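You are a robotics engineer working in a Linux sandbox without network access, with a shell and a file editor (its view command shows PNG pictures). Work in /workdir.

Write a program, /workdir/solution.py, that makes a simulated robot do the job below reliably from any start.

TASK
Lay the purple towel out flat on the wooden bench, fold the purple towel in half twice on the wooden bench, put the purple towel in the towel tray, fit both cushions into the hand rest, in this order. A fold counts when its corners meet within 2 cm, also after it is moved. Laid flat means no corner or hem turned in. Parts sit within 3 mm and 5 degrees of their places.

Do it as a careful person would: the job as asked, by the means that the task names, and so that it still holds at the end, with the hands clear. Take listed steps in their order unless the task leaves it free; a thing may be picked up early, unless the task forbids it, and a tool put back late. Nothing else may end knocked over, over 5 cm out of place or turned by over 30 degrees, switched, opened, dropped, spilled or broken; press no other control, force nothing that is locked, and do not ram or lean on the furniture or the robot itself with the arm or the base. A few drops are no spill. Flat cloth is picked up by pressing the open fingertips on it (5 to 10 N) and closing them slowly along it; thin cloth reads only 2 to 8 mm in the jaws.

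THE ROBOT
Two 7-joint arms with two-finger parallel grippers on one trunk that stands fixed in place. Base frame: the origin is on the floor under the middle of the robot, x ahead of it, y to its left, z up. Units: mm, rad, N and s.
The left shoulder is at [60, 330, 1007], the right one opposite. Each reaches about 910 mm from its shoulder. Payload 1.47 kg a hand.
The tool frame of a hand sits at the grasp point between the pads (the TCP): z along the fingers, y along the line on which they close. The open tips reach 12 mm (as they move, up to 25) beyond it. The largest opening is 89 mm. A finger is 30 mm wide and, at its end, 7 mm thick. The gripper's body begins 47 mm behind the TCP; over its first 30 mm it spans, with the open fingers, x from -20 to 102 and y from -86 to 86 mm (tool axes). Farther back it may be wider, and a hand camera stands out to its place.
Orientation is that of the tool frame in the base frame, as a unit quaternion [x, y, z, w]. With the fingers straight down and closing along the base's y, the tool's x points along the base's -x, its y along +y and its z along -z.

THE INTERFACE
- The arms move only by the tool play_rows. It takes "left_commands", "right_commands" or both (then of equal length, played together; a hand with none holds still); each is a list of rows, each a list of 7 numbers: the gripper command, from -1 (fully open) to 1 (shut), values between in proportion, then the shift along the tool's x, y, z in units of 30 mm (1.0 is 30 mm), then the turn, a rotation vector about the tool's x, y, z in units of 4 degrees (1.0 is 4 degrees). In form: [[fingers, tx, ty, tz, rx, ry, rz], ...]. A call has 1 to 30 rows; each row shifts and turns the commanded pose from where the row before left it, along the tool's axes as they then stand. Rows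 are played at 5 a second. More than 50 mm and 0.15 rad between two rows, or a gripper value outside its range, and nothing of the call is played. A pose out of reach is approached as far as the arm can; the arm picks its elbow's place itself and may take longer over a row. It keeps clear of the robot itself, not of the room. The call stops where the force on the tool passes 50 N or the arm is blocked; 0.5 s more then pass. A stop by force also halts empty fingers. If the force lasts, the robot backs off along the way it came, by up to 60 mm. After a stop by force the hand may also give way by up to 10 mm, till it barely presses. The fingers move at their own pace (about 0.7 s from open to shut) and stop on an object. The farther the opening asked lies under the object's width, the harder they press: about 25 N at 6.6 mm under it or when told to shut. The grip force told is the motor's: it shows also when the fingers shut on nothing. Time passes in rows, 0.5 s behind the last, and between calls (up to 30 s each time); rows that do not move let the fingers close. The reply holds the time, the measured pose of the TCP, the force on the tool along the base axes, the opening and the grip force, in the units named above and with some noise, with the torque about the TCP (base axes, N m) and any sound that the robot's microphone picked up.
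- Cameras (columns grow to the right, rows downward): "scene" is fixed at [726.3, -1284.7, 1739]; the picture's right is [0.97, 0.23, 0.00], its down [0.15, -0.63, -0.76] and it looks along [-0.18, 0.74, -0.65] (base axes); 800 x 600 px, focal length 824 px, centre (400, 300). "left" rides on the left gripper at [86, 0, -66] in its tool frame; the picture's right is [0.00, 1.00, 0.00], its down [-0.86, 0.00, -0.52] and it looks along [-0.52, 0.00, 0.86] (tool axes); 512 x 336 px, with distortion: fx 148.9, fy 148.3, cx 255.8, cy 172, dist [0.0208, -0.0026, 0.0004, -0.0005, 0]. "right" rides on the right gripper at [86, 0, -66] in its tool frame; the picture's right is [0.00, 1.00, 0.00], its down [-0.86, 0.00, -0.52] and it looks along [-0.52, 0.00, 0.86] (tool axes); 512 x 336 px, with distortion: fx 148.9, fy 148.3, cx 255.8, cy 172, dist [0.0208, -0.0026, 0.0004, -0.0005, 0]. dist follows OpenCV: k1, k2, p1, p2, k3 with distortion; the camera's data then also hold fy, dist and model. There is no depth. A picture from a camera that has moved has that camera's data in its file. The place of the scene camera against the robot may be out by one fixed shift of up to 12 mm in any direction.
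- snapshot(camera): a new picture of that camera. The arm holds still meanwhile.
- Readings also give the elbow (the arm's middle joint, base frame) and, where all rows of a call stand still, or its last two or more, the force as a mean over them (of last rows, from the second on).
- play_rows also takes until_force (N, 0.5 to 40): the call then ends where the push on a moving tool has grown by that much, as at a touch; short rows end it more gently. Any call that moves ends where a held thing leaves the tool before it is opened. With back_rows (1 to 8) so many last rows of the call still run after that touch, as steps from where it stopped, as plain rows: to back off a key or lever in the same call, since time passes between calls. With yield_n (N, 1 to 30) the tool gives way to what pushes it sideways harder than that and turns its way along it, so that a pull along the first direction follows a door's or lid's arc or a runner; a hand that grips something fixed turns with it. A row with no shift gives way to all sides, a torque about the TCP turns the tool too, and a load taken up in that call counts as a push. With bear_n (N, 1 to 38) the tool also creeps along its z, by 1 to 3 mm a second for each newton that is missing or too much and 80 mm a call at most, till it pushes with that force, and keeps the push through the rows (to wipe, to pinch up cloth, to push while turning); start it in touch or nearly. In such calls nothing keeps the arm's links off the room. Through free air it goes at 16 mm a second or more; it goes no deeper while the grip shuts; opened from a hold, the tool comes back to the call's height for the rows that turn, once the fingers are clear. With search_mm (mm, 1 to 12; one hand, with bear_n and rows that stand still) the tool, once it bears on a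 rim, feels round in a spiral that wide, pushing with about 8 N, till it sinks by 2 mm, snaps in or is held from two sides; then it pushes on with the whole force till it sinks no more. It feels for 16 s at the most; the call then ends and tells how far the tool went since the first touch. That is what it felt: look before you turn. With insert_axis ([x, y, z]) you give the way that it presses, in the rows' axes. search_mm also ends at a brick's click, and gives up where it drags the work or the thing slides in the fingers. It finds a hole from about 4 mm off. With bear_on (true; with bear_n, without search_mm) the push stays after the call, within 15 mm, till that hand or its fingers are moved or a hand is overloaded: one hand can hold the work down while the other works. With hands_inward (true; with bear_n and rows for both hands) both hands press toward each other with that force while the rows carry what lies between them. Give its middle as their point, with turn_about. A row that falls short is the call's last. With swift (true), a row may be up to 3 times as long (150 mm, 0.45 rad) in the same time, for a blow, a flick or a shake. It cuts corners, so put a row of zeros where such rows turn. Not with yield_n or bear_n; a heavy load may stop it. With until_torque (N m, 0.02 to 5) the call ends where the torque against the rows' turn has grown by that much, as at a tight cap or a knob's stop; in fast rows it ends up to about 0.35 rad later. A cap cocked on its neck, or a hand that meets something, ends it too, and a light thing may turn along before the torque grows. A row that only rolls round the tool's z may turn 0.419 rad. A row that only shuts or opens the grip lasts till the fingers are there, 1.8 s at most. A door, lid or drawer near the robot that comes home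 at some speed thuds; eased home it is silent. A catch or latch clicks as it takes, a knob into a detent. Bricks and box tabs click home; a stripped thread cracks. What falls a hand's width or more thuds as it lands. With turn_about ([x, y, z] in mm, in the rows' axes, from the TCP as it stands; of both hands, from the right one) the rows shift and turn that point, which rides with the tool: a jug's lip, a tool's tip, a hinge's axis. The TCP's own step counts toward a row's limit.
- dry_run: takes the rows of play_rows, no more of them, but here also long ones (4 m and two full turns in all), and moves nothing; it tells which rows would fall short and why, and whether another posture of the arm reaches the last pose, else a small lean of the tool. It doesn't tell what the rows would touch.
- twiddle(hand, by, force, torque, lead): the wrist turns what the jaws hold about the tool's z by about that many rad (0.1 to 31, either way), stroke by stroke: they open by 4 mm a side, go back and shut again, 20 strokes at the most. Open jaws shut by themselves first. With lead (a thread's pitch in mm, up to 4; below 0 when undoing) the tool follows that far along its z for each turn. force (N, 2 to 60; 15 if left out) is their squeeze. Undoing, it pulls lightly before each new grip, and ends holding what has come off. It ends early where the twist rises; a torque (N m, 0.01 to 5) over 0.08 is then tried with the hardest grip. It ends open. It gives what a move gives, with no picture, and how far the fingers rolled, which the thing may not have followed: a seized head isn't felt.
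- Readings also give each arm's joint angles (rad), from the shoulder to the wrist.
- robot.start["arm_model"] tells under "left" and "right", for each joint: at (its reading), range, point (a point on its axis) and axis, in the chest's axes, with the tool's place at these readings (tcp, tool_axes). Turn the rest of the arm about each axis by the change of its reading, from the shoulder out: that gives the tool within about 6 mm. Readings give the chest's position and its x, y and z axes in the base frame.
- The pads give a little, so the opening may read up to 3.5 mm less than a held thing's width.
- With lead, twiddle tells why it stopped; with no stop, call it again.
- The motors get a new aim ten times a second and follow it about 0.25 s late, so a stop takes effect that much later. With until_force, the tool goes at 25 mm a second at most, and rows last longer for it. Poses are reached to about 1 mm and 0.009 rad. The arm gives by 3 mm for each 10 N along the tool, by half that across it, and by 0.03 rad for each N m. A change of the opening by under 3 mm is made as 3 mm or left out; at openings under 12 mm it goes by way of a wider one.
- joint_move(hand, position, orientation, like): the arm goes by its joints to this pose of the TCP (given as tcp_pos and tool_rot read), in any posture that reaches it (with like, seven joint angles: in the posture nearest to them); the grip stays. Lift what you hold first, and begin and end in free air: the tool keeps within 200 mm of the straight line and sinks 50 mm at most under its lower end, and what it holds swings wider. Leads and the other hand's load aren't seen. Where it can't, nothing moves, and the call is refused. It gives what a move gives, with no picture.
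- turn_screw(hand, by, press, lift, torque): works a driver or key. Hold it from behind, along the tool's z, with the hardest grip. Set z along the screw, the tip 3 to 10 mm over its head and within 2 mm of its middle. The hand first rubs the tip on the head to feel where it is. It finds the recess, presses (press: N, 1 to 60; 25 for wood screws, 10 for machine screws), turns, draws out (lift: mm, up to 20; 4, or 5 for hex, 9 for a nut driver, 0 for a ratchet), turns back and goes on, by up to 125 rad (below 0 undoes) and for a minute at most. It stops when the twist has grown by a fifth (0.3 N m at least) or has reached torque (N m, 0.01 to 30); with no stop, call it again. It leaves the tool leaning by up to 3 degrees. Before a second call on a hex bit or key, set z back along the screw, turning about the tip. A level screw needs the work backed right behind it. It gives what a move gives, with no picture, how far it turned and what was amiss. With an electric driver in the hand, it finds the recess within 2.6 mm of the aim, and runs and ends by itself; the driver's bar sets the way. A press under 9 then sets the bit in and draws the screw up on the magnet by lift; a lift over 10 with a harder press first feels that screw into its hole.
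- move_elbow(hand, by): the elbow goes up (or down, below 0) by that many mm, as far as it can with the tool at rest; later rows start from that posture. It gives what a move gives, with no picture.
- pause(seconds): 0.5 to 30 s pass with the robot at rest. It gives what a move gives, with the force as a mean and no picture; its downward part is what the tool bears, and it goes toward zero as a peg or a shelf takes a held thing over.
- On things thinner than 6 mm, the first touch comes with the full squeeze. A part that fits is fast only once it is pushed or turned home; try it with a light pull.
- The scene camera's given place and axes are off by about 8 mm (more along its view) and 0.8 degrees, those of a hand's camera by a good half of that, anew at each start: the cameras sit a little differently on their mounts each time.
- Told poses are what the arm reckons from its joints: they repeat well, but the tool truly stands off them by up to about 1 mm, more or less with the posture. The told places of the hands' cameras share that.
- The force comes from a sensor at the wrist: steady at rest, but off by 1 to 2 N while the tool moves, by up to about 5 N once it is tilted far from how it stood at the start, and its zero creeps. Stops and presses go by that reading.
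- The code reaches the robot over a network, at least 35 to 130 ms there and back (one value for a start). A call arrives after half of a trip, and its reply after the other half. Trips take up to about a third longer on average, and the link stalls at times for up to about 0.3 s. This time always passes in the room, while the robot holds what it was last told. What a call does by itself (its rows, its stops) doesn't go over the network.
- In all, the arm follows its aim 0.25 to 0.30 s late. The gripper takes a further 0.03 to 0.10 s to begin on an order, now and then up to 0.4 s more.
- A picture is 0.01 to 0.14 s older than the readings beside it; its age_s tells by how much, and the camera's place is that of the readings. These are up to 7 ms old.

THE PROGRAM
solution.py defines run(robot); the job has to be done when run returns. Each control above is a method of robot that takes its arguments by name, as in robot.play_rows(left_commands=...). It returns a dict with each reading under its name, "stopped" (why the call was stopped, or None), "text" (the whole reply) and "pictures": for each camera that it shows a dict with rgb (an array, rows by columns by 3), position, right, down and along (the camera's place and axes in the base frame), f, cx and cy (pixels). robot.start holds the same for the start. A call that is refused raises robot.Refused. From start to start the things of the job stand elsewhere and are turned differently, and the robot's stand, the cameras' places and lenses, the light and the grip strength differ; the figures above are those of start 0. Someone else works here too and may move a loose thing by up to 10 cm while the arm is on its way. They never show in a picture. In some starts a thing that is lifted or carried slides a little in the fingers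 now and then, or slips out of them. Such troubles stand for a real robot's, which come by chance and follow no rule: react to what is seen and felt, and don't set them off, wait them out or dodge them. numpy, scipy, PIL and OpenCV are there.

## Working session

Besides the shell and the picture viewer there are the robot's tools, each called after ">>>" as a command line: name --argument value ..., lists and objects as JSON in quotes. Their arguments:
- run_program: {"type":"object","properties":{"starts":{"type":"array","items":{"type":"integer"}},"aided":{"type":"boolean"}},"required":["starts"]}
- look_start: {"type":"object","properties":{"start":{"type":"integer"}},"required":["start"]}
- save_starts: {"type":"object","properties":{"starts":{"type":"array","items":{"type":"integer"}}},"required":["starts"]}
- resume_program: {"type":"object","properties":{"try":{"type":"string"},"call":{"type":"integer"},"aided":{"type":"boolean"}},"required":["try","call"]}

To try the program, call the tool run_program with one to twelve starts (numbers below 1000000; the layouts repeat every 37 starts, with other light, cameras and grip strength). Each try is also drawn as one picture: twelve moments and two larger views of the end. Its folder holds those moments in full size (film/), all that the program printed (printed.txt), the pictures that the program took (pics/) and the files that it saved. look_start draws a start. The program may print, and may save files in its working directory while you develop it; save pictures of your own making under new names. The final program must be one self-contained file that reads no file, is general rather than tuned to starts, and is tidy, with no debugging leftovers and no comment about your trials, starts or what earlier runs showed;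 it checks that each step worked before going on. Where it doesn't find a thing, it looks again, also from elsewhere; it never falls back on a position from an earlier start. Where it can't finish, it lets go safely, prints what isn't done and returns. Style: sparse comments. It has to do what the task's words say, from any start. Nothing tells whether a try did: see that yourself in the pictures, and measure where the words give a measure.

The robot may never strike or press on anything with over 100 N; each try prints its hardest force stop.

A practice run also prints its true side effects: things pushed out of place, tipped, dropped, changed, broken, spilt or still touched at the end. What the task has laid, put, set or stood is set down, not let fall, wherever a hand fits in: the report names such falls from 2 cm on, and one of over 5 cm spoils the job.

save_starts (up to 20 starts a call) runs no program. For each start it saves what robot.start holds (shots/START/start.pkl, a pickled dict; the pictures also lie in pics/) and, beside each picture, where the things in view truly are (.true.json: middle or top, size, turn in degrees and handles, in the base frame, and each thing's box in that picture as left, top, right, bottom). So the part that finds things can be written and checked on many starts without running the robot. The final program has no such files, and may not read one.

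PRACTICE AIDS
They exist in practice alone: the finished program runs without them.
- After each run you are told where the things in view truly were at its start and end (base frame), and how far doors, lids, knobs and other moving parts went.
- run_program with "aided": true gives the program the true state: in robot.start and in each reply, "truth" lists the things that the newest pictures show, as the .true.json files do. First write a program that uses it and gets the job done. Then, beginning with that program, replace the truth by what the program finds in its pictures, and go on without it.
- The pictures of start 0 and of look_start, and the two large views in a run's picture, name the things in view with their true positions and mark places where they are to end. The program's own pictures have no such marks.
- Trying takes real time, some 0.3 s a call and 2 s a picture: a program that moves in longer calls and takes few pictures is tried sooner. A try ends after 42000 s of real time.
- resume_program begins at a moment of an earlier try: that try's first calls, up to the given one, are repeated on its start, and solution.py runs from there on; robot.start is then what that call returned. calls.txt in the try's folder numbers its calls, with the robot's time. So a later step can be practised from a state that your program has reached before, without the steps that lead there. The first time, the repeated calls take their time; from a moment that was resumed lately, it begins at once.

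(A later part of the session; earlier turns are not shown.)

```bash
cd /workdir && cat src/a_vision.py src/b_plan.py src/c_things.py src/c_towel.py
```

```text
"""Flatten a towel, fold it twice, put it in its tray, then seat two cushions in a hand rest."""
from itertools import product

import cv2
import numpy as np
from scipy import ndimage
from scipy.optimize import least_squares
from scipy.spatial.transform import Rotation

HANDS = ("left", "right")
SHOULDER = {"left": np.array([60.0, 330, 1007]), "right": np.array([60.0, -330, 1007])}
SIDE = {"left": 1, "right": -1}
OPEN = 89.0
LONG, SHORT = 400.0, 280.0
TRAY, REST, CUSHION = np.array([[270.0, 220, 22], [188, 65, 58], [81, 53, 33]])
POCKET, POCKET_STEP, PAD_LEVEL = np.array([85.5, 56.5]), 46.0, 25.0
LENS = np.array([86.4, 0.0, -67.0])
LENS_AXES = np.array([[0, 1, 0], [-0.8558, 0, -0.5173], [-0.5173, 0, 0.8558]]).T
# Outline of one open finger in the tool frame: two ends, outward side, number of probes.
FINGER_EDGES = [
    ((15.07, -46.5, 11.5), (15.07, -50.0, 11.5), (0, 0, 1), 3),
    ((11.0, -44.53, 11.63), (-11.0, -44.53, 11.63), (0, 1, 0), 8),
    ((-14.21, -44.48, 8.0), (-14.21, -44.48, -20.0), (0, 1, 0), 8),
    ((16.03, -51.33, 10.0), (16.03, -51.33, -1.0), (0, -1, 0), 6),
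    ((8.27, -58.14, -6.0), (8.27, -58.14, -17.0), (0, -1, 0), 6),
    ((8.53, -63.31, -32.98), (8.62, -71.05, -40.89), (0, -1, 1), 8),
]
OUTLINE_BIAS = np.array([0, -0.2, 2.2, 0.6, -0.1, 0])


def unit(v):
    v = np.asarray(v, float)
    return v / np.maximum(np.linalg.norm(v, axis=-1, keepdims=True), 1e-9)


def norm(v):
    return np.linalg.norm(v, axis=-1)


def ray(degrees):
    a = np.radians(degrees)
    return np.stack([np.cos(a), np.sin(a)], -1)


def bearing(v):
    v = np.asarray(v, float)
    return np.degrees(np.arctan2(v[..., 1], v[..., 0]))


def wrap(degrees, period=360):
    return (degrees + period / 2) % period - period / 2


def across(v):
    v = np.asarray(v, float)
    return np.stack([-v[..., 1], v[..., 0]], -1)


def turned(v, degrees):
    return v[..., :1] * ray(degrees) + v[..., 1:] * ray(np.add(degrees, 90))


def raised(xy, z):
    xy = np.asarray(xy, float)[..., :2]
    return np.concatenate([xy, np.broadcast_to(z, xy.shape[:-1])[..., None]], -1)


def disc(radius):
    return cv2.getStructuringElement(cv2.MORPH_ELLIPSE, (2 * radius + 1,) * 2)


def sample(image, uv):
    at = [uv[..., 1], uv[..., 0]]
    if image.ndim == 2:
        return ndimage.map_coordinates(image, at, order=1, mode="nearest")
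    return np.stack([sample(image[..., k], uv) for k in range(image.shape[2])], -1)


class View:
    """A picture with its camera; mount is the hand camera's offset (mm, centiradians)."""

    def __init__(self, picture, mount=None):
        self.rgb = picture["rgb"].astype(np.float32)
        self.focal = np.array([picture["f"], picture.get("fy", picture["f"])])
        self.centre = np.array([picture["cx"], picture["cy"]])
        self.dist = np.array(picture.get("dist", np.zeros(5)), float)
        self.axes = np.array([picture[k] for k in ("right", "down", "along")], float).T
        self.place = np.array(picture["position"], float)
        if mount is not None:
            self.place = self.place + self.axes @ mount[:3]
            self.axes = self.axes @ Rotation.from_rotvec(mount[3:] / 100).as_matrix()

    def project(self, points):
        q = (points - self.place) @ self.axes
        depth = np.maximum(q[..., 2], 1e-3)
        u, v = np.clip(q[..., 0] / depth, -2.5, 2.5), np.clip(q[..., 1] / depth, -2.5, 2.5)
        k1, k2, p1, p2, k3 = self.dist
        r = u * u + v * v
        gain = 1 + r * (k1 + r * (k2 + r * k3))
        bent = [u * gain + 2 * p1 * u * v + p2 * (r + 2 * u * u), v * gain + p1 * (r + 2 * v * v) + 2 * p2 * u * v]
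        return np.stack(bent, -1) * self.focal + self.centre

    def to_plane(self, uv, z):
        q = ((np.asarray(uv, float) - self.centre) / self.focal).reshape(-1, 1, 2)
        q = cv2.undistortPoints(q, np.eye(3), self.dist).reshape(np.shape(uv))
        d = raised(q, 1.0) @ self.axes.T
        return (self.place + d * ((z - self.place[2]) / np.minimum(d[..., 2:], -1e-3)))[..., :2]

    def inside(self, uv, margin=1):
        h, w = self.rgb.shape[:2]
        return (uv >= margin).all(-1) & (uv[..., 0] < w - 1 - margin) & (uv[..., 1] < h - 1 - margin)


def finger_probes():
    rows = []
    for a, b, out, count in FINGER_EDGES:
        for mirror in ((1, 1, 1), (1, -1, 1)):
            for p in np.linspace(a, b, count):
                rows.append(np.array([p, unit(np.subtract(b, a)), out]) * mirror)
    return np.moveaxis(np.array(rows), 1, 0)


def edge_normals(view, points, along, out):
    uv = view.project(points)
    n = unit(across(view.project(points + 0.1 * along) - uv))
    return uv, n * np.sign((n * (view.project(points + 0.1 * out) - uv)).sum(-1))[..., None]


def strongest_rise(image, uv, n, span):
    """Place and size of the steepest rise of image along each normal."""
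    steps = np.arange(-span - 1, span + 1.01, 0.25)
    profile = sample(image, uv[:, None] + steps[:, None] * n[:, None])
    rise = profile[:, 8:] - profile[:, :-8]
    best = rise.argmax(1)
    j, i = np.clip(best, 2, rise.shape[1] - 3), np.arange(len(uv))
    a, b, c = rise[i, j - 2], rise[i, j], rise[i, j + 2]
    shift = steps[j + 4] + 0.5 * np.clip(0.5 * (a - c) / np.minimum(a - 2 * b + c, -1e-6), -1, 1)
    return uv + shift[:, None] * n, np.where(best == j, b, 0)


def calibrate(picture):
    """Mount offset of a hand camera from the outline of its open fingers."""
    own = dict(picture, position=LENS, right=LENS_AXES[:, 0], down=LENS_AXES[:, 1], along=LENS_AXES[:, 2])
    points, along, out = finger_probes()
    view = View(own)
    light = np.clip((cv2.GaussianBlur(view.rgb.max(2), (0, 0), 1.0) - 55) / 40, 0, 1)
    grey = cv2.GaussianBlur(view.rgb.mean(2), (0, 0), 0.7)
    _, n = edge_normals(view, points, along, out)
    side = np.arange(-10, 10.1, 1.25)
    shifts = np.stack(np.meshgrid(side, side, np.arange(-18, 18.1, 2)), -1).reshape(-1, 3)
    uv = view.project(points - (shifts @ LENS_AXES.T)[:, None])
    score = (sample(light, uv + 2.5 * n) - sample(light, uv - 2.5 * n)).mean(1)
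    mount = np.r_[shifts[score.argmax()], 0, 0, 0]
    for span in (4, 3, 2):
        uv, n = edge_normals(View(own, mount), points, along, out)
        found, rise = strongest_rise(grey, uv, n, span)
        good = (rise > 15) & view.inside(uv, 3)

        def misfit(m):
            off = ((View(own, m).project(points) - found) * n).sum(1)
            return np.r_[off[good] / 0.25, m[:3] / 5, m[3:] / 0.5]

        mount = least_squares(misfit, mount, loss="soft_l1").x
    return mount - OUTLINE_BIAS


class Plan:
    """A view flattened onto a level plane. Rows run along x, columns along y."""

    def __init__(self, view, low, high, z, cell=1.0):
        self.low, self.cell, self.z = np.array(low, float), cell, z
        axes = [np.arange(a, b, cell) for a, b in zip(low, high)]
        self.xy = np.stack(np.meshgrid(*axes, indexing="ij"), -1)
        uv = view.project(raised(self.xy, z)).astype(np.float32)
        self.seen = view.inside(uv)
        self.rgb = cv2.remap(cv2.GaussianBlur(view.rgb, (0, 0), 0.6), uv, None, cv2.INTER_LINEAR)
        log = np.log(self.rgb + 8)
        self.light = log[..., 1]
        tint = log[..., [2, 0]] - log[..., 1:2] - wood_tint(view)
        self.blue, self.red = tint[..., 0], tint[..., 1]
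        lit = self.seen & (self.rgb.max(2) > 45)
        self.wood = lit & (np.abs(self.blue) < 0.11) & (np.abs(self.red) < 0.08)
        self.purple = lit & (self.blue > 0.42) & (self.red < 0.06) & (self.red > -0.16)
        self.pink = lit & (self.blue > 0.22) & (self.red > 0.09)
        self.grey = lit & (np.abs(self.blue - 0.29) < 0.12) & (self.red < -0.09)
        self.gold = lit & (self.blue < -0.11)
        self.glint = lit & (self.rgb[..., 1] > 225) & (self.rgb[..., 2] < 215)

    def at(self, layer, xy):
        return sample(layer.astype(np.float32), ((np.asarray(xy) - self.low) / self.cell)[..., ::-1])

    def outline(self, mask):
        """Anticlockwise outline of the largest blob, a point a millimetre."""
        found, _ = cv2.findContours(mask.astype(np.uint8), cv2.RETR_EXTERNAL, cv2.CHAIN_APPROX_NONE)
        line = max(found, key=cv2.contourArea)[:, 0, ::-1] * self.cell + self.low
        line = ndimage.gaussian_filter1d(line, 1.2, axis=0, mode="wrap")
        if cv2.contourArea(line.astype(np.float32), True) < 0:
            line = line[::-1]
        line = np.vstack([line, line[:1]])
        arc = np.r_[0, np.cumsum(norm(np.diff(line, axis=0)))]
        return np.stack([np.interp(np.arange(0, arc[-1], 1.0), arc, c) for c in line.T], -1)


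def wood_tint(view):
    log = np.log(cv2.blur(view.rgb, (3, 3))[::3, ::3].reshape(-1, 3) + 8)
    tint = log[:, [2, 0]] - log[:, 1:2]
    mode = np.array([-0.34, 0.2])
    for radius in (0.18, 0.1, 0.06, 0.05):
        near = tint[(norm(tint - mode) < radius) & (log[:, 1] > 4)]
        if len(near) > 50:
            mode = np.median(near, 0)
    return mode


def blobs(mask, least):
    """Masks of the connected parts with at least so many cells, largest first."""
    count, labels, stats, _ = cv2.connectedComponentsWithStats(mask.astype(np.uint8))
    order = sorted(range(1, count), key=lambda k: -stats[k, cv2.CC_STAT_AREA])
    return [labels == k for k in order if stats[k, cv2.CC_STAT_AREA] >= least]


def opened(mask, radius):
    return cv2.morphologyEx(mask.astype(np.uint8), cv2.MORPH_OPEN, disc(radius)) > 0


def closed(mask, radius):
    return cv2.morphologyEx(mask.astype(np.uint8), cv2.MORPH_CLOSE, disc(radius)) > 0


def grown(mask, radius):
    return cv2.dilate(mask.astype(np.uint8), disc(radius)) > 0


def fit_line(points):
    """Middle, direction (first to last point) and scatter of points along a line."""
    middle = points.mean(0)
    _, spread, axes = np.linalg.svd(points - middle, full_matrices=False)
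    return middle, axes[0] * np.sign(axes[0] @ (points[-1] - points[0]) + 1e-9), spread[1] / len(points) ** 0.5


def crossing(p, d, q, e):
    return p + d * ((q - p) @ across(e)) / (d @ across(e))


class Box:
    """A thing with a rectangular outline; turn is the bearing of its long side, fit how plain that outline was."""

    def __init__(self, middle, turn, size, height, fit=0.0):
        self.middle, self.turn, self.size, self.height, self.fit = np.array(middle), turn, np.array(size), height, fit

    def own(self, xy):
        return turned(xy - self.middle, -self.turn)

    def gap(self, xy):
        return norm(np.maximum(np.abs(self.own(xy)) - self.size / 2, 0))

    def settled(self, plan, rectangles):
        """The box shifted to where each (layer, middle, half size) is higher inside its sides than outside."""
        outs = np.repeat(ray(np.arange(4) * 90), 15, 0)
        square = outs + across(outs) * np.tile(np.linspace(-0.75, 0.75, 15), 4)[:, None]
        best, grid = np.r_[self.middle, self.turn], np.array(list(product(range(-4, 5), repeat=3)))
        for step in (2.0, 0.7, 0.25):
            trials, score = best + grid * step * (1, 1, 0.7), 0
            for layer, middle, half in rectangles:
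                inner, outer = (plan.at(layer, trials[:, None, :2] + turned(middle + square * half + outs * off, trials[:, 2:]))
                                for off in (-1.2, 1.2))
                score += np.nan_to_num(np.tanh(inner - outer)).mean(1) / len(rectangles)
            best = trials[np.argmax(score - 1e-4 * norm(grid))]
        return Box(best[:2], best[2], self.size, self.height, score.max())


def boxes_in(plan, mask, height, least):
    """The smallest rectangles round the blobs of a mask, largest first."""
    found = []
    for blob in blobs(mask, least / plan.cell ** 2):
        middle, size, turn = cv2.minAreaRect(plan.xy[blob].astype(np.float32))
        found.append(Box(middle, turn + 90 * (size[1] > size[0]), sorted(size, reverse=True), height))
    return found


def close_plan(view, box, top):
    reach = norm(box.size) / 2 + 20
    return Plan(view, box.middle - reach, box.middle + reach, top + box.height, 0.7)


def tray_in(view, top):
    plan = Plan(view, (150, -900), (1000, 100), top + TRAY[2], 2.0)
    for box in boxes_in(plan, closed(opened(plan.grey, 1), 2), TRAY[2], 15000):
        if (np.abs(box.size - TRAY[:2]) < 22).all():
            plan = close_plan(view, box, top)
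            box = Box(box.middle, box.turn, TRAY[:2], TRAY[2])
            return box.settled(plan, [(ndimage.gaussian_filter(plan.grey * 2.5, 3), 0, box.size / 2)])


def rest_in(view, top):
    """The hand rest, from the edges of its frame and pockets that no cushion hides."""
    plan = Plan(view, (350, -900), (1050, 100), top + REST[2], 3.0)
    looks = ((plan.gold | plan.glint) + 0.6 * plan.pink - plan.wood).astype(np.float32)
    offsets = np.moveaxis(np.mgrid[-34:35, -34:35], 0, -1) * plan.cell
    shapes = [Box((0, 0), turn, REST[:2], REST[2]).gap(offsets) == 0 for turn in range(0, 180, 4)]
    match = np.array([cv2.filter2D(looks, -1, shape / shape.sum()) for shape in shapes])
    best = np.unravel_index(match.argmax(), match.shape)
    box = Box(plan.xy[best[1:]], 4.0 * best[0], REST[:2], REST[2])
    if match.max() < 0.45 or plan.gold[box.gap(plan.xy) < 5].sum() < 40:
        return None
    plan = close_plan(view, box, top)
    light = np.where(grown(opened(plan.pink | (plan.rgb.max(2) < 60), 3), 3), np.nan, plan.light)
    pockets = [(-4 * light, (side * POCKET_STEP, 0), POCKET / 2) for side in (-1, 1)]
    return box.settled(plan, [(3 * light - 5 * plan.blue, 0, box.size / 2)] + pockets)


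def cushion_at(view, top, guess):
    """The cushion near a guess, from the outline of its pad, which looks wider from aside."""
    box = Box(guess.middle, guess.turn, CUSHION[:2], guess.height)
    plan = close_plan(view, box, top)
    slants = (np.outer([1, -1], box.own(view.place[:2])) - box.size / 2) / (view.place[2] - plan.z)
    ahead, behind = box.size / 2 + np.interp(slants, [-1.1, -0.4, 0, 0.8], [3.4, 0.2, 0.6, 8.6])
    return box.settled(plan, [(ndimage.gaussian_filter(plan.pink * 2.0, 2), (ahead - behind) / 2, (ahead + behind) / 2)])


def cushions_in(view, top, base):
    plan = Plan(view, (250, -900), (1050, 100), top + base + PAD_LEVEL, 1.5)
    return boxes_in(plan, opened(plan.pink, 3), base + PAD_LEVEL, 1000)


class Tip:
    """A point of the towel's outline that sticks out; grade tells how much it looks like a flat corner."""

    def __init__(self, line, index):
        self.index = index
        self.point = line[index]
        arms = [line[(index + sign * np.arange(6, 40)) % len(line)] for sign in (-1, 1)]
        fits = [fit_line(arm) for arm in arms]
        self.hems = np.array([fit[1] for fit in fits])
        self.angle = np.degrees(np.arccos(np.clip(self.hems[0] @ self.hems[1], -1, 1)))
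        self.out = across(unit(self.hems[0] - self.hems[1]))
        blunt = 20.0
        if 25 < self.angle < 150:
            apex = crossing(*fits[0][:2], *fits[1][:2])
            blunt = norm(line - apex).min()
            if blunt < 6:
                self.point = apex
        self.runs = [straight_run(line, index, sign) for sign in (-1, 1)]
        flaw = ((self.angle - 90) / 13) ** 2 + (max(blunt - 2.5, 0) / 2.5) ** 2
        flaw += sum((max(fit[2] - 0.35, 0) / 0.6) ** 2 for fit in fits)
        self.grade = np.exp(-flaw / 2) * (0.4 + 0.6 * min(min(self.runs) / 90, 1))
        self.long, self.sure, self.slant, self.white = 0, 0.0, 45, False

    def read_stripes(self, spots, slopes, rim, band):
        """The long hem crosses the stripes, and how far off the first one lies tells a corner from the end of a fold."""
        near = slopes[norm(spots - self.point) < 135]
        votes = ((near @ self.hems.T) ** 2).sum(0)
        self.long = int(votes.argmax())
        self.sure = abs(votes[0] - votes[1]) / (votes.sum() + 4) * min(self.grade / 0.4, 1)
        sign = 2 * self.long - 1
        along, short = ((self.index + way * np.arange(140)) % len(rim) for way in (sign, -sign))
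        first = 20 + np.argmax(np.r_[band[along[20:]], True])
        self.white = rim[short[10:70]].mean() > 0.85
        if self.white:
            self.grade *= max(np.exp(-((first - 99) / 11) ** 2), 0.6 if first > 60 else 0.2)
        elif band[short[20:min(self.runs[1 - self.long], 100)]].any():
            self.grade *= 0.15
        else:
            self.grade *= max(np.exp(-((first - 90) / 8) ** 2), 0.45 if self.runs[self.long] < min(first, 95) else 0.15)

    def side(self, length):
        """Which of the two hems has this length."""
        return self.long if length == LONG else 1 - self.long

    def points_at(self, other, length, within):
        off = wrap(bearing(other.point - self.point) - bearing(self.hems[self.side(length)]))
        return np.exp(-(off / within) ** 2)

    def hem_end(self, line, most):
        """The farthest place at which the long hem lies single."""
        sign, run = 2 * self.long - 1, self.runs[self.long]
        kink = Tip(line, (self.index + sign * run) % len(line))
        bend = 180 - kink.angle if kink.hems.sum(0) @ kink.out < 0 else 0
        clear = run - 35 if bend < 50 else max(run - 35 - 45 / np.tan(np.radians(max(180 - 2 * bend, 5))), 2 * run - 425)
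        end = Tip(line, (self.index + sign * int(min(clear, most))) % len(line))
        end.out, end.slant, end.grade = unit(end.out + 0.3 * self.hems[self.long]), 17, 0.4
        return end


def straight_run(line, index, sign):
    """How far the outline goes on from a point without a kink."""
    ahead = line[(index + sign * np.arange(4, min(len(line), 470))) % len(line)]
    heading = np.unwrap(bearing(ahead[14:] - ahead[:-14]), period=360)
    kinks = np.flatnonzero((np.abs(heading[14:] - heading[:-14]) > 19) | (np.abs(heading[14:] - heading[0]) > 40))
    return 4 + (kinks[0] + 21 if len(kinks) else len(ahead))


class Towel:
    """The towel as one picture shows it from above."""

    def __init__(self, plan, mask, pale):
        self.plan, self.mask, self.pale = plan, mask, pale
        self.line = plan.outline(mask)
        self.middle = plan.xy[mask].mean(0)
        self.area = mask.sum() * plan.cell ** 2
        turn = wrap(bearing(np.roll(self.line, -13, 0) - self.line) - bearing(self.line - np.roll(self.line, 13, 0)))
        peaks = np.flatnonzero((turn == ndimage.maximum_filter1d(turn, 31, mode="wrap")) & (turn > 30))
        self.tips = [Tip(self.line, k) for k in peaks]
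        slopes = np.stack(np.gradient(ndimage.gaussian_filter(pale.astype(float), 2)), -1)[mask]
        inward = across(unit(np.roll(self.line, -5, 0) - np.roll(self.line, 5, 0)))
        rim, band = (plan.at(pale, self.line + depth * inward) > 0.5 for depth in (6, 14))
        for tip in self.tips:
            tip.read_stripes(plan.xy[mask], slopes, rim, band)

    def quad(self):
        """Near left, near right, far right and far left corner, and how far the outline strays from that figure."""
        line = self.line
        ends = [np.argmax(line @ ray(way)) for way in (135, -135, -45, 45)]
        sides = [line[(a + np.arange((b - a) % len(line))) % len(line)] for a, b in zip(ends, np.roll(ends, -1))]
        if min(len(side) for side in sides) < 70:
            return line[ends], np.inf
        corners = np.array([crossing(*fit_line(sides[k - 1][-90:-8])[:2], *fit_line(sides[k][8:90])[:2]) for k in range(4)])
        bows = [np.abs((side - a) @ across(unit(b - a))).max() for side, a, b in zip(sides, corners, np.roll(corners, -1, 0))]
        return corners, max(0.6 * max(bows), max(norm(line - corner).min() for corner in corners))

    def shaped(self, size, within, flaw, fill):
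        """The corners, if the outline is a rectangle of that size (across and along the robot's view)."""
        corners, stray = self.quad()
        sides = norm(corners - np.roll(corners, -1, 0))
        note("sides", sides, round(stray, 1), round(self.area / np.prod(size), 2))  # dev
        fits = (np.abs(sides - np.tile(size, 2)) < np.tile(within, 2)).all()
        return corners if fits and stray < flaw and self.area > fill * np.prod(size) else None


def cloth_masks(plan):
    """Where the plan shows the towel, and where its stripes."""
    core = opened(plan.purple, 2)
    level = np.median(plan.light[core]) if core.any() else 0
    pale = plan.seen & (plan.blue > 0.15) & (plan.red < -0.05) & (plan.blue < 0.42) & (plan.light > level - 0.15)
    dyed = plan.seen & (plan.blue > 0.25) & (plan.red < 0.09) & (plan.light > level - 1.1)
    mask = closed(opened((pale & grown(core, 26)) | (dyed & grown(core, 6)), 1), 2)
    return mask, opened(pale & mask & (plan.red < -0.1), 2)


def towel_in(view, z, low=(150, -800), high=(1000, 750)):
    rough = Plan(view, low, high, z, 4.0)
    parts = blobs(closed(opened(rough.purple, 1), 5), 300)
    if not parts:
        return None
    spots = rough.xy[parts[0]]
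    plan = Plan(view, spots.min(0) - 50, spots.max(0) + 50, z)
    mask, pale = cloth_masks(plan)
    mask = ndimage.binary_fill_holes(blobs(mask, 1)[0])
    return Towel(plan, mask, pale & mask)


def corner_in(view, z, guess, outs):
    """The towel's corner near a guess, from the reach of its two hems; the guess if they are not plain to see."""
    plan = Plan(view, guess - 60, guess + 60, z)
    offsets = (plan.xy[cloth_masks(plan)[0]] - guess) @ np.transpose(outs)
    reach = []
    for out, along in (offsets.T, offsets.T[::-1]):
        band = out[(along > -34) & (along < -14) & (out < 30)]
        if len(band) < 300:
            return guess
        reach.append(np.sort(band)[-60] + 2.5)
    return guess + np.linalg.solve(outs, reach) if np.abs(reach).max() < 22 else guess
```

```bash
cd /workdir && cat src/i_cushions.py dev/hooks.py dev/e14.py dev/e13.py dev/build.py; cat /tmp/v2.py; cat /tmp/ed.py
```

```text
SEAT = REST[2] - 8.5
CARRY = SEAT + CUSHION[2] + 14


class Grip:
    """A way to move a level cushion between two places: held across or lengthwise, the fingers leaning along their pads."""

    def __init__(self, top, places, lengthwise, lean, sides):
        self.top, self.places, self.lengthwise, self.lean, self.sides = top, list(places), lengthwise, lean, sides
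        self.width = CUSHION[1 - lengthwise] - 4
        self.opening = min(self.width + 17, OPEN)
        self.offset = np.zeros(2)

    def pose(self, end, base=None, above=0.0):
        """The hand's pose at the first or the second place, with the cushion's base this high over the bench."""
        box = self.places[end]
        base = box.height - PAD_LEVEL if base is None else base
        turn = wrist_turn("right", box.middle, box.turn + 90 * self.lengthwise + self.sides[end], 360)
        level = self.top + base + above + 16 + 9 * np.sin(np.radians(self.lean)) + self.offset[1]
        at = pose(raised(box.middle - ray(turn) * self.offset[0], level), turn, ray(turn) * self.lean)
        return shifted(at, -frame(at)[:, 2] * tip_length(self.width))

    def cost(self, others):
        half, tip = self.opening / 2, tip_length(self.opening)
        hull = [(x * wide, half + out, tip - back) for wide, out, back in ((15, 7, 0), (9, 14, 18), (9, 24, 48)) for x in (-1, 1)]
        hull = np.array(hull + [(-20, half + 42, -47), (20, half + 42, -47), (102, 25, -47), (-42, 40, -77)])
        hull = np.vstack([hull, hull * (1, -1, 1)])
        cost = self.lean + 15 * self.lengthwise
        for end, place in enumerate(self.places):
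            at, high = self.pose(end), self.pose(end, CARRY)
            points = at[:3] + hull @ frame(at).T
            for box in others:
                if box is not place and box.height > place.height - 10:
                    cost += 5 * np.maximum(5 - box.gap(points[:, :2]), 0) @ (points[:, 2] < self.top + box.height + 10)
            twist = abs(high[3] - heading("right", high))
            cost += 40 * max(3 - slack("right", high), 0) + 0.03 * twist + 3 * max(twist - 125, 0)
        return cost


class Fitter:
    """Seats the cushions in the hand rest."""

    def __init__(self, cell, tray):
        self.cell, self.tray = cell, tray
        self.rest = self.home = None
        self.seated = []

    def lying(self, view):
        """The cushions on top of the rest."""
        found = cushions_in(view, self.cell.top, SEAT)
        return [cushion_at(view, self.cell.top, box) for box in found if self.rest.gap(box.middle) < 5]

    def loose(self, view):
        """All that shows of cushions on the bench, and those of them that show whole."""
        cell, spots = self.cell, [self.rest.middle - (110, 0)] + OVERVIEWS
        while True:
            eye, shrink = view.place[:2], 1 - SEAT / (view.place[2] - cell.top - PAD_LEVEL)
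            found = [box for box in cushions_in(view, cell.top, 0) if self.rest.gap(eye + (box.middle - eye) * shrink) > 5]
            whole = [box for box in found if (np.abs(box.size - CUSHION[:2] - 3) < 11).all()]
            keep_pic("loose")  # dev
            if whole:
                return found, whole
            if not spots:
                raise Unfinished("no cushion is in sight that lies pad up")
            view = cell.look("right", spots.pop(0), 300)

    def take(self, cushions, goal, others):
        """Picks up the cushion that is easiest to bring to the goal; gives the grip, or None if it is not in the hand."""
        cell = self.cell
        ways = product(cushions, (0, 1), range(0, 46, 5), product((0, 180), repeat=2))
        grip = min((Grip(cell.top, (box, goal), *way) for box, *way in ways), key=lambda grip: grip.cost(others))
        note("grip", grip.lengthwise, grip.lean, grip.sides, round(grip.cost(others)))  # dev
        cell.jaws["right"] = OPEN
        cell.travel({"right": grip.pose(0, above=75)})
        seen = cushion_at(cell.picture("right"), cell.top, grip.places[0])
        keep_pic("hover")  # dev
        note("seen", seen.middle, round(seen.turn, 1), round(seen.fit, 2), grip.places[0].own(seen.middle))  # dev
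        if seen.fit < 0.5:
            return None
        grip.places[0], cell.jaws["right"] = seen, grip.opening
        if cell.move({"right": grip.pose(0, above=45)}, 8) and cell.move({"right": grip.pose(0)}, until_force=8):
            cell.grip(["right"], grip.width - 12)
        note("closed")  # dev
        if self.holds(grip):
            # Leaning fingers push the cushion ahead a little as they shut.
            grip.offset = np.array([grip.lean / 20 + 0.7 * grip.lengthwise, self.height(grip, 0)])
            cell.move({"right": grip.pose(0, CARRY)}, 25)
            return grip
        self.release(grip)

    def holds(self, grip):
        return -9 < self.cell.width("right") - grip.width < 3

    def release(self, grip):
        self.cell.grip(["right"], grip.width + 7)
        self.cell.shift(["right"], [0, 0, 30], 10)
        note("released")  # dev

    def lower(self, grip, end):
        """Carries the cushion over one of its places and down till it touches; gives how high it then is over that place."""
        cell = self.cell
        cell.move({"right": [grip.pose(end, CARRY), grip.pose(end, above=24)]}, 25)
        note("above")  # dev
        if self.holds(grip):
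            cell.move({"right": grip.pose(end, above=-9)}, 3, until_force=4)
        note("touch", round(self.height(grip, end), 1))  # dev
        note("touch")  # dev
        return self.height(grip, end)

    def height(self, grip, end):
        return self.cell.at("right")[2] - grip.pose(end)[2]

    def insert(self, grip):
        """Lowers the cushion into its pocket, feeling for it if it meets the rim; if that fails, takes it back."""
        cell = self.cell
        if 3.5 < self.lower(grip, 1) < 20 and self.holds(grip):
            down = frame(cell.at("right")).T @ (0, 0, -1)
            cell.grip(["right"], *[cell.jaws["right"]] * 3, bear_n=9, search_mm=6, insert_axis=down.tolist())
            note("search", round(self.height(grip, 1), 1))  # dev
            note("search")  # dev
        if not -6 < self.height(grip, 1) < 5.5 and self.holds(grip):
            cell.move({"right": grip.pose(1, CARRY)}, 25)
            self.lower(grip, 0)
        self.release(grip)

    def sits(self, cushion, pockets):
        """Presses a cushion home with the shut fingers and feels from its height whether it is in."""
        if any(norm(cushion.middle - place) < 6 for place in self.seated):
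            return True
        if all(norm(cushion.middle - pocket.middle) > 14 for pocket in pockets):
            return False
        cell, way = self.cell, heading("right", cushion.middle)
        for lean in range(0, 46, 5):
            edge = 15 * ray(-lean) * (lean > 0)
            home = cell.over(cushion.middle + ray(way) * edge[0], SEAT + CUSHION[2] - edge[1], way, ray(way) * lean)
            if slack("right", shifted(home, [0, 0, 30])) > 3:
                break
        cell.jaws["right"] = 0
        cell.travel({"right": shifted(home, [0, 0, 25])})
        cell.move({"right": shifted(home, [0, 0, -12])}, 3, until_force=10)
        proud = cell.at("right")[2] - home[2] + 0.3 * cell.read("right", "contact_force")[2]
        note("proud", round(proud, 1), lean)  # dev
        note("pressed")  # dev
        cell.shift(["right"], [0, 0, 30], 15)
        if -8 < proud < 3:
            self.seated.append(cushion.middle)
        return -8 < proud < 3

    def fit(self):
        cell = self.cell
        for _ in range(P.get("rounds", 12)):
            rest, view = cell.locate(rest_in, "hand rest", REST[2] + 170, self.rest and self.rest.middle)
            self.rest = rest
            pockets = [Box(rest.middle + side * POCKET_STEP * ray(rest.turn), rest.turn, POCKET, SEAT + PAD_LEVEL) for side in (-1, 1)]
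            lying = self.lying(view)
            note("pockets", rest.middle, round(rest.turn, 1), round(rest.fit, 2), [(rest.own(f.middle), round(wrap(f.turn - rest.turn, 180), 1), round(f.fit, 2)) for f in lying])  # dev
            keep_pic("rest")  # dev
            others = lying + [self.tray, Box(rest.middle, rest.turn, REST[:2] + (0, 8), REST[2])]
            astray = [cushion for cushion in lying if not self.sits(cushion, pockets)]
            if astray:
                grip = self.take(astray, self.home, others)
                if grip:
                    self.lower(grip, 1)
                    self.release(grip)
            elif len(lying) == 2:
                return True
            else:
                free = [pocket for pocket in pockets if all(pocket.gap(cushion.middle) > 0 for cushion in lying)]
                found, whole = self.loose(view)
                grip = self.take(whole, max(free, key=lambda pocket: norm(pocket.middle - SHOULDER["right"][:2])), others + found)
                if grip:
                    self.home = grip.places[0]
                    self.insert(grip)
        return False
import pickle, time, builtins, traceback
LOG = open('log.txt', 'a', buffering=1)
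np.set_printoptions(precision=1, suppress=True, linewidth=220, legacy='1.25')
DEV = {'cell': None, 'n': 0, 'calls': 0, 't0': time.time()}
def log(*a): builtins.print(*a, file=LOG)
def thing(name):
    return [o for o in DEV.get('truth') or [] if o['name'] == name]
def tw():
    t = thing('purple towel')
    return 'T %s open %.2f top %d' % (np.array(t[0]['own_corners']).astype(int).tolist(), t[0]['lies_open'], t[0]['top_z']) if t else ''
def note(tag, *a):
    c = DEV['cell']
    if a:
        log('*', tag, *a); return
    log('[%d] %s t=%.1f wall=%d' % (DEV['calls'], tag, c.state.get('time_s', 0), time.time() - DEV['t0']),
        *['%s %s sw%d F%s w%.1f g%.0f' % (h[0], c.at(h), c.swivel(h), c.read(h, 'contact_force'), c.width(h), c.read(h, 'gripper_force')) for h in HANDS if c.at(h)[2] < 950 or c.jaws[h] < 20])
    if P.get('things'): log('      ', things())
    elif tw(): log('      ', tw())
def things():
    R = thing('hand rest')
    if R: DEV['rest'] = R[0]
    R = DEV.get('rest')
    if not R: return 'Q'
    c = np.array(R['centre'][:2])
    return 'Q rest %s %s t%s ' % (R['centre'], R['yaw'], R['tilt']) + ' '.join('c%s %s t%s rel%s' % (o['centre'], o['yaw'], o['tilt'], turned(np.array(o['centre'][:2]) - c, -R['yaw'])) for o in thing('cushion'))
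def keep_pic(name):
    DEV['k'] = DEV.get('k', 0) + 1
    keep('p%02d_%s' % (DEV['k'], name), (DEV['pic'], DEV.get('truth'), DEV['mount']))
def keep(name, obj):
    pickle.dump(obj, open(name + '.pkl', 'wb'))
def note_towel(t):
    DEV['n'] += 1
    keep('v%02d' % DEV['n'], (DEV['pic'], DEV.get('truth'), DEV['mount']))
    log('[%d] look v%02d area %.2f' % (DEV['calls'], DEV['n'], t.area / 112000), [(tp.point.astype(int).tolist(), round(float(tp.grade), 2)) for tp in t.tips])
    if tw(): log('      ', tw())
class Spy:
    def __init__(s, robot):
        s._r = robot; s.start = robot.start; s.Refused = robot.Refused
        DEV['truth'] = robot.start.get('truth')
    def __getattr__(s, name):
        f = getattr(s._r, name)
        def call(**k):
            r = f(**k); DEV['calls'] += 1
            if r.get('truth'): DEV['truth'] = r['truth']
            if r.get('left_elbow') is not None and r['left_elbow'][1] > 345 and DEV['calls'] > 2: log('   TXT[%d] elbow' % DEV['calls'], np.array(r['left_elbow']), np.array(r['left_tcp_pos']), np.degrees(r['left_joint angles']))
            if name == 'snapshot':
                DEV['pic'] = r['pictures'][k['camera']]
                DEV['mount'] = DEV['cell'].mount.get(k['camera']) if DEV['cell'] else None
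            else:
                extra = [l[:200] for l in r['text'].split('\n') if l and not l.startswith(('time_s', 'left_', 'right_', 'chest', 'left joints', 'right joints', 'hardest press', 'stops so far'))]
                extra = [e if 'as much as was asked' not in e else 'touch' for e in extra]
                extra = [e for e in extra if name != 'move_elbow' or 'out of reach' not in e]
                if extra: log('   TXT[%d]' % DEV['calls'], extra)
            return r
        return call
_init = Cell.__init__
def _cell_init(self, robot):
    DEV['cell'] = self
    resumed = robot.start.get('time_s', 1) != 0
    if resumed:
        first = pickle.load(open('/workdir/shots/%d/start.pkl' % START, 'rb'))
        robot.start['pictures'] = first['pictures']; robot.start['arm_model'] = first['arm_model']
        if not robot.start.get('truth'): robot.start['truth'] = robot.snapshot(camera='scene').get('truth')
    _init(self, Spy(robot))
    if resumed:
        self.jaws = {h: (self.width(h) if self.width(h) > 12 else 0) for h in HANDS}
        self.jaws = {h: (OPEN if w > 86 else w) for h, w in self.jaws.items()}
    log('mount', self.mount)
    keep('mount', self.mount)
Cell.__init__ = _cell_init
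def shot(cam, name):
    r = DEV['cell'].robot.snapshot(camera=cam)
    keep(name, (r['pictures'][cam], DEV.get('truth'), DEV['cell'].mount.get(cam)))

def corners(): return np.array(thing('purple towel')[0]['own_corners'])
import os
START=int(os.getcwd().split('start')[-1].split('_')[0])
P={}

def crn(tag=''):
    shot('scene', 'tmp'); C = corners().astype(float); D = norm(C[:, None, :2] - C[:, :2])
    log('R', tag, 'spread %.0f rel %s z %s' % (D.max(), (C - C[C[:, 2].argmin()])[:, :2].astype(int).tolist(), (C[:, 2] - 740).astype(int).tolist()), 'at', C.mean(0)[:2])
def snap(cam, name):
    from PIL import Image
    r = DEV['cell'].robot.snapshot(camera=cam); DEV['s'] = DEV.get('s', 0) + 1
    Image.fromarray(r['pictures'][cam]['rgb']).save('s%02d_%s.png' % (DEV['s'], name))
def close_up(hands, tag, layers):
    if sys._getframe(1).f_code.co_name == 'fold' or sys._getframe(2).f_code.co_name == 'fold':
        for h in hands:
            DEV['cell'].picture(h); DEV['c'] = DEV.get('c', 0) + 1
            keep('c%02d_%s%d%s' % (DEV['c'], tag, layers, h[0]), (DEV['pic'], DEV.get('truth'), DEV['mount'], DEV['cell'].at(h)))
import sys
def rel(tag):
    C = corners().astype(float); o = DEV.setdefault('order', None)
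    if o is None:
        first = np.argmin(C[:, 2]); o = DEV['order'] = [first, 3 - first, (3 - first) ^ 1, first ^ 1]
    D = norm(C[:, None, :2] - C[:, :2])
    log('S', tag, 'spread %.0f' % D.max(), 'at', C[o[0], :2], (C[o[1:]] - C[o[0]])[:, :2].astype(int).tolist(), 'z', (C[o, 2] - 740).astype(int).tolist(), 'top', thing('purple towel')[0]['top_z'] - 740)
_note = note
def note(tag, *a):
    _note(tag, *a)
    if not a and DEV.get('carry') and thing('purple towel'): rel(tag)
def inspect(cell, hand, corner, out, name):
    cell.jaws[hand] = OPEN
    turn = wrist_turn(hand, corner, bearing(out), 360)
    at = pose(raised(corner + 20 * out - 86 * ray(turn), cell.top + 75), turn)
    cell.travel({hand: at}); cell.picture(hand); keep_pic(name)
_carry = Folder.carry
def trial(self, corners, tray):
    cell = self.cell; DEV['carry'] = 1; log('V', P['high'], P['aside'])
    inspect(cell, 'right', corners[1], ray(-90), 'stack')
    _carry(self, corners, tray)
    tray = cell.locate(tray_in, 'tray', 260, tray.middle)[0]; keep_pic('tray'); note('last')
    inspect(cell, 'right', tray.middle + turned(np.array([-100, 78]), wrap(tray.turn, 180)), ray(90), 'stack')
    raise Unfinished('all')
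Folder.carry = trial
_look = Cloth.look
def timed(self, *a):
    if self.cell.state['time_s'] > LIMIT: raise Unfinished('time')
    return _look(self, *a)
Cloth.look = timed
def run(robot):
    n = ORDER.index(START)
    P.update(lax=15, bias=9, pre=(3, 0), short2=9, bite2=46, power=(1, 2)[n % 2], high=(75, 75, 90, 90, 70, 70)[n % 6], aside=(0, 0, 0, 0, 14, 14)[n % 6])
    cell = Cell(robot); log('place', P)
    try:
        cell.survey()
        Folder(cell).stow()
    except Unfinished as e:
        log('STOWED', e)
    except Exception:
        log(traceback.format_exc())
    note('end')
ORDER = [0, 3, 5, 8, 12, 13, 14, 19, 21, 23, 24, 34]; LIMIT = 260
def rel(tag):
    C = corners().astype(float); o = DEV.setdefault('order', None)
    if o is None:
        z = np.argsort(C[:, 2]); first = z[0]; o = DEV['order'] = [first, 3 - first, (3 - first) ^ 1, first ^ 1]
    D = norm(C[:, None, :2] - C[:, :2])
    log('R', tag, 'spread %.0f' % D.max(), 'at', C[o[0], :2], (C[o[1:]] - C[o[0]])[:, :2].astype(int).tolist(), 'z', (C[o, 2] - 740).astype(int).tolist(), 'top', thing('purple towel')[0]['top_z'] - 740)
_note = note
def note(tag, *a):
    _note(tag, *a)
    if not a and thing('purple towel'): rel(tag)
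def run(robot):
    P.update(dict(depth=54, pin=12, low=25, high=60, aside=35))
    cell = Cell(robot); cell.top = 739.8
    try:
        k = Folder(cell); towel = towel_in(cell.picture('left'), cell.top + 20)
        shot('scene', 'tmp'); t = thing('towel tray')[0]; tray = Box(t['centre'][:2], t['yaw'] + 90, TRAY[:2], 22)
        k.carry(towel.quad()[0], tray)
        cell.look('right', tray.middle, 260); keep_pic('tray'); note('last'); log(thing('towel tray')[0]['centre'], tray.middle)
    except Exception:
        log(traceback.format_exc())
import sys,glob,re
# usage: build.py [devfile ...]   (none: final)
src=''.join(open(f).read() for f in sorted(glob.glob('/workdir/src/[a-z]_*.py')))
if len(sys.argv)>1:
    src+='\n\n'+open('/workdir/dev/hooks.py').read()
    for f in sys.argv[1:]:
        if f!='-': src+='\n\n'+open(f).read()
else:
    src=''.join(l for l in src.splitlines(True) if not l.rstrip().endswith('# dev'))
compile(src,'solution.py','exec')
open('/workdir/solution.py','w').write(src)
print(len(src.splitlines()),'lines')
exec(open('/workdir/dev/d.py').read())
np.set_printoptions(precision=1)
def corner2(view, z, guess, outs):
    plan = Plan(view, guess - 60, guess + 60, z, 0.5)
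    offsets = (plan.xy[cloth_masks(plan)[0]] - guess) @ np.transpose(outs)
    reach = np.zeros(2)
    for _ in range(2):
        for k in (0, 1):
            band = offsets[(np.abs(offsets[:, 1 - k] - reach[1 - k] + 14) < 6) & (offsets[:, k] < 30), k]
            if len(band) < 400: return guess*np.nan
            reach[k] = np.sort(band)[-96] + 2
    return guess + np.linalg.solve(outs, reach)
ims=[];labs=[]
for tag in ('1l','1r','2l'):
  E=[]
  for f in sorted(glob.glob('/workdir/runs/027*/c*_down%s.pkl'%tag)):
    p,t,m,at=load(f); v=View(p,m); C=np.array(thing(t,'purple towel')[0]['own_corners'],float)
    n=int(tag[0]); outs=np.array([[-1,0],[0,1 if tag=='1l' else -1.]])
    way=outs[0] if n==1 else outs[1]
    g=at[:2]+way*32+(outs[1]*17 if n==1 else outs[0]*30)
    idx=np.argsort(norm(C[:,:2]-g)+3*np.abs(C[:,2]-745))[:n]; mates=C[idx,:2]; true=(mates@outs.T).max(0)@outs
    est=corner2(v,740+6*n-1,g,outs); E.append(est-true)
    s=''
    if n==2:
        pl=Plan(v,at[:2]+(-60,15),at[:2]+(30,110),763,0.5); pale=cloth_masks(pl)[1]
        sel=pl.xy[pale&(np.abs(pl.xy[...,0]-at[0]+8)<12)]
        p2,t2,_,_=load(glob.glob(os.path.dirname(f)+'/c*_released2l.pkl')[-1]); R=np.array(thing(t2,'purple towel')[0]['own_corners'],float)
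        held=[k for k in range(4) if k not in idx]; held.sort(key=lambda k:R[k,2]); st=np.median(sel[:,1])
        s='white %d stripe-top %.1f stripe-third %.1f  stripe-tcp %.1f lean %d'%(held[0] in (0,3),st-R[held[1],1],st-R[held[0],1],st-at[1],at[5])
        ims.append(Image.fromarray(rect(v,at[:2]+(0,15),(70,90),763,0.5,0))); labs.append(f[17:25])
        print(f[17:25],est-true,s)
  print(tag,np.array(E).T,np.nanmean(E,0),np.nanstd(E,0))
mont(ims,'/workdir/view/a.png',6,240,labs)
def sub(f,a,b,n=1):
    s=open(f).read(); assert s.count(a)>=1,(f,a); open(f,'w').write(s.replace(a,b) if n==0 else s.replace(a,b,n))
def between(f,a,b,new):
    s=open(f).read(); i=s.index(a); j=s.index(b,i) if b else len(s); open(f,'w').write(s[:i]+new+s[j:])
g='src/g_cloth.py'; h='src/h_fold.py'; ct='src/c_towel.py'; ce='src/f_cell.py'; ar='src/d_arms.py'; cu='src/i_cushions.py'
```

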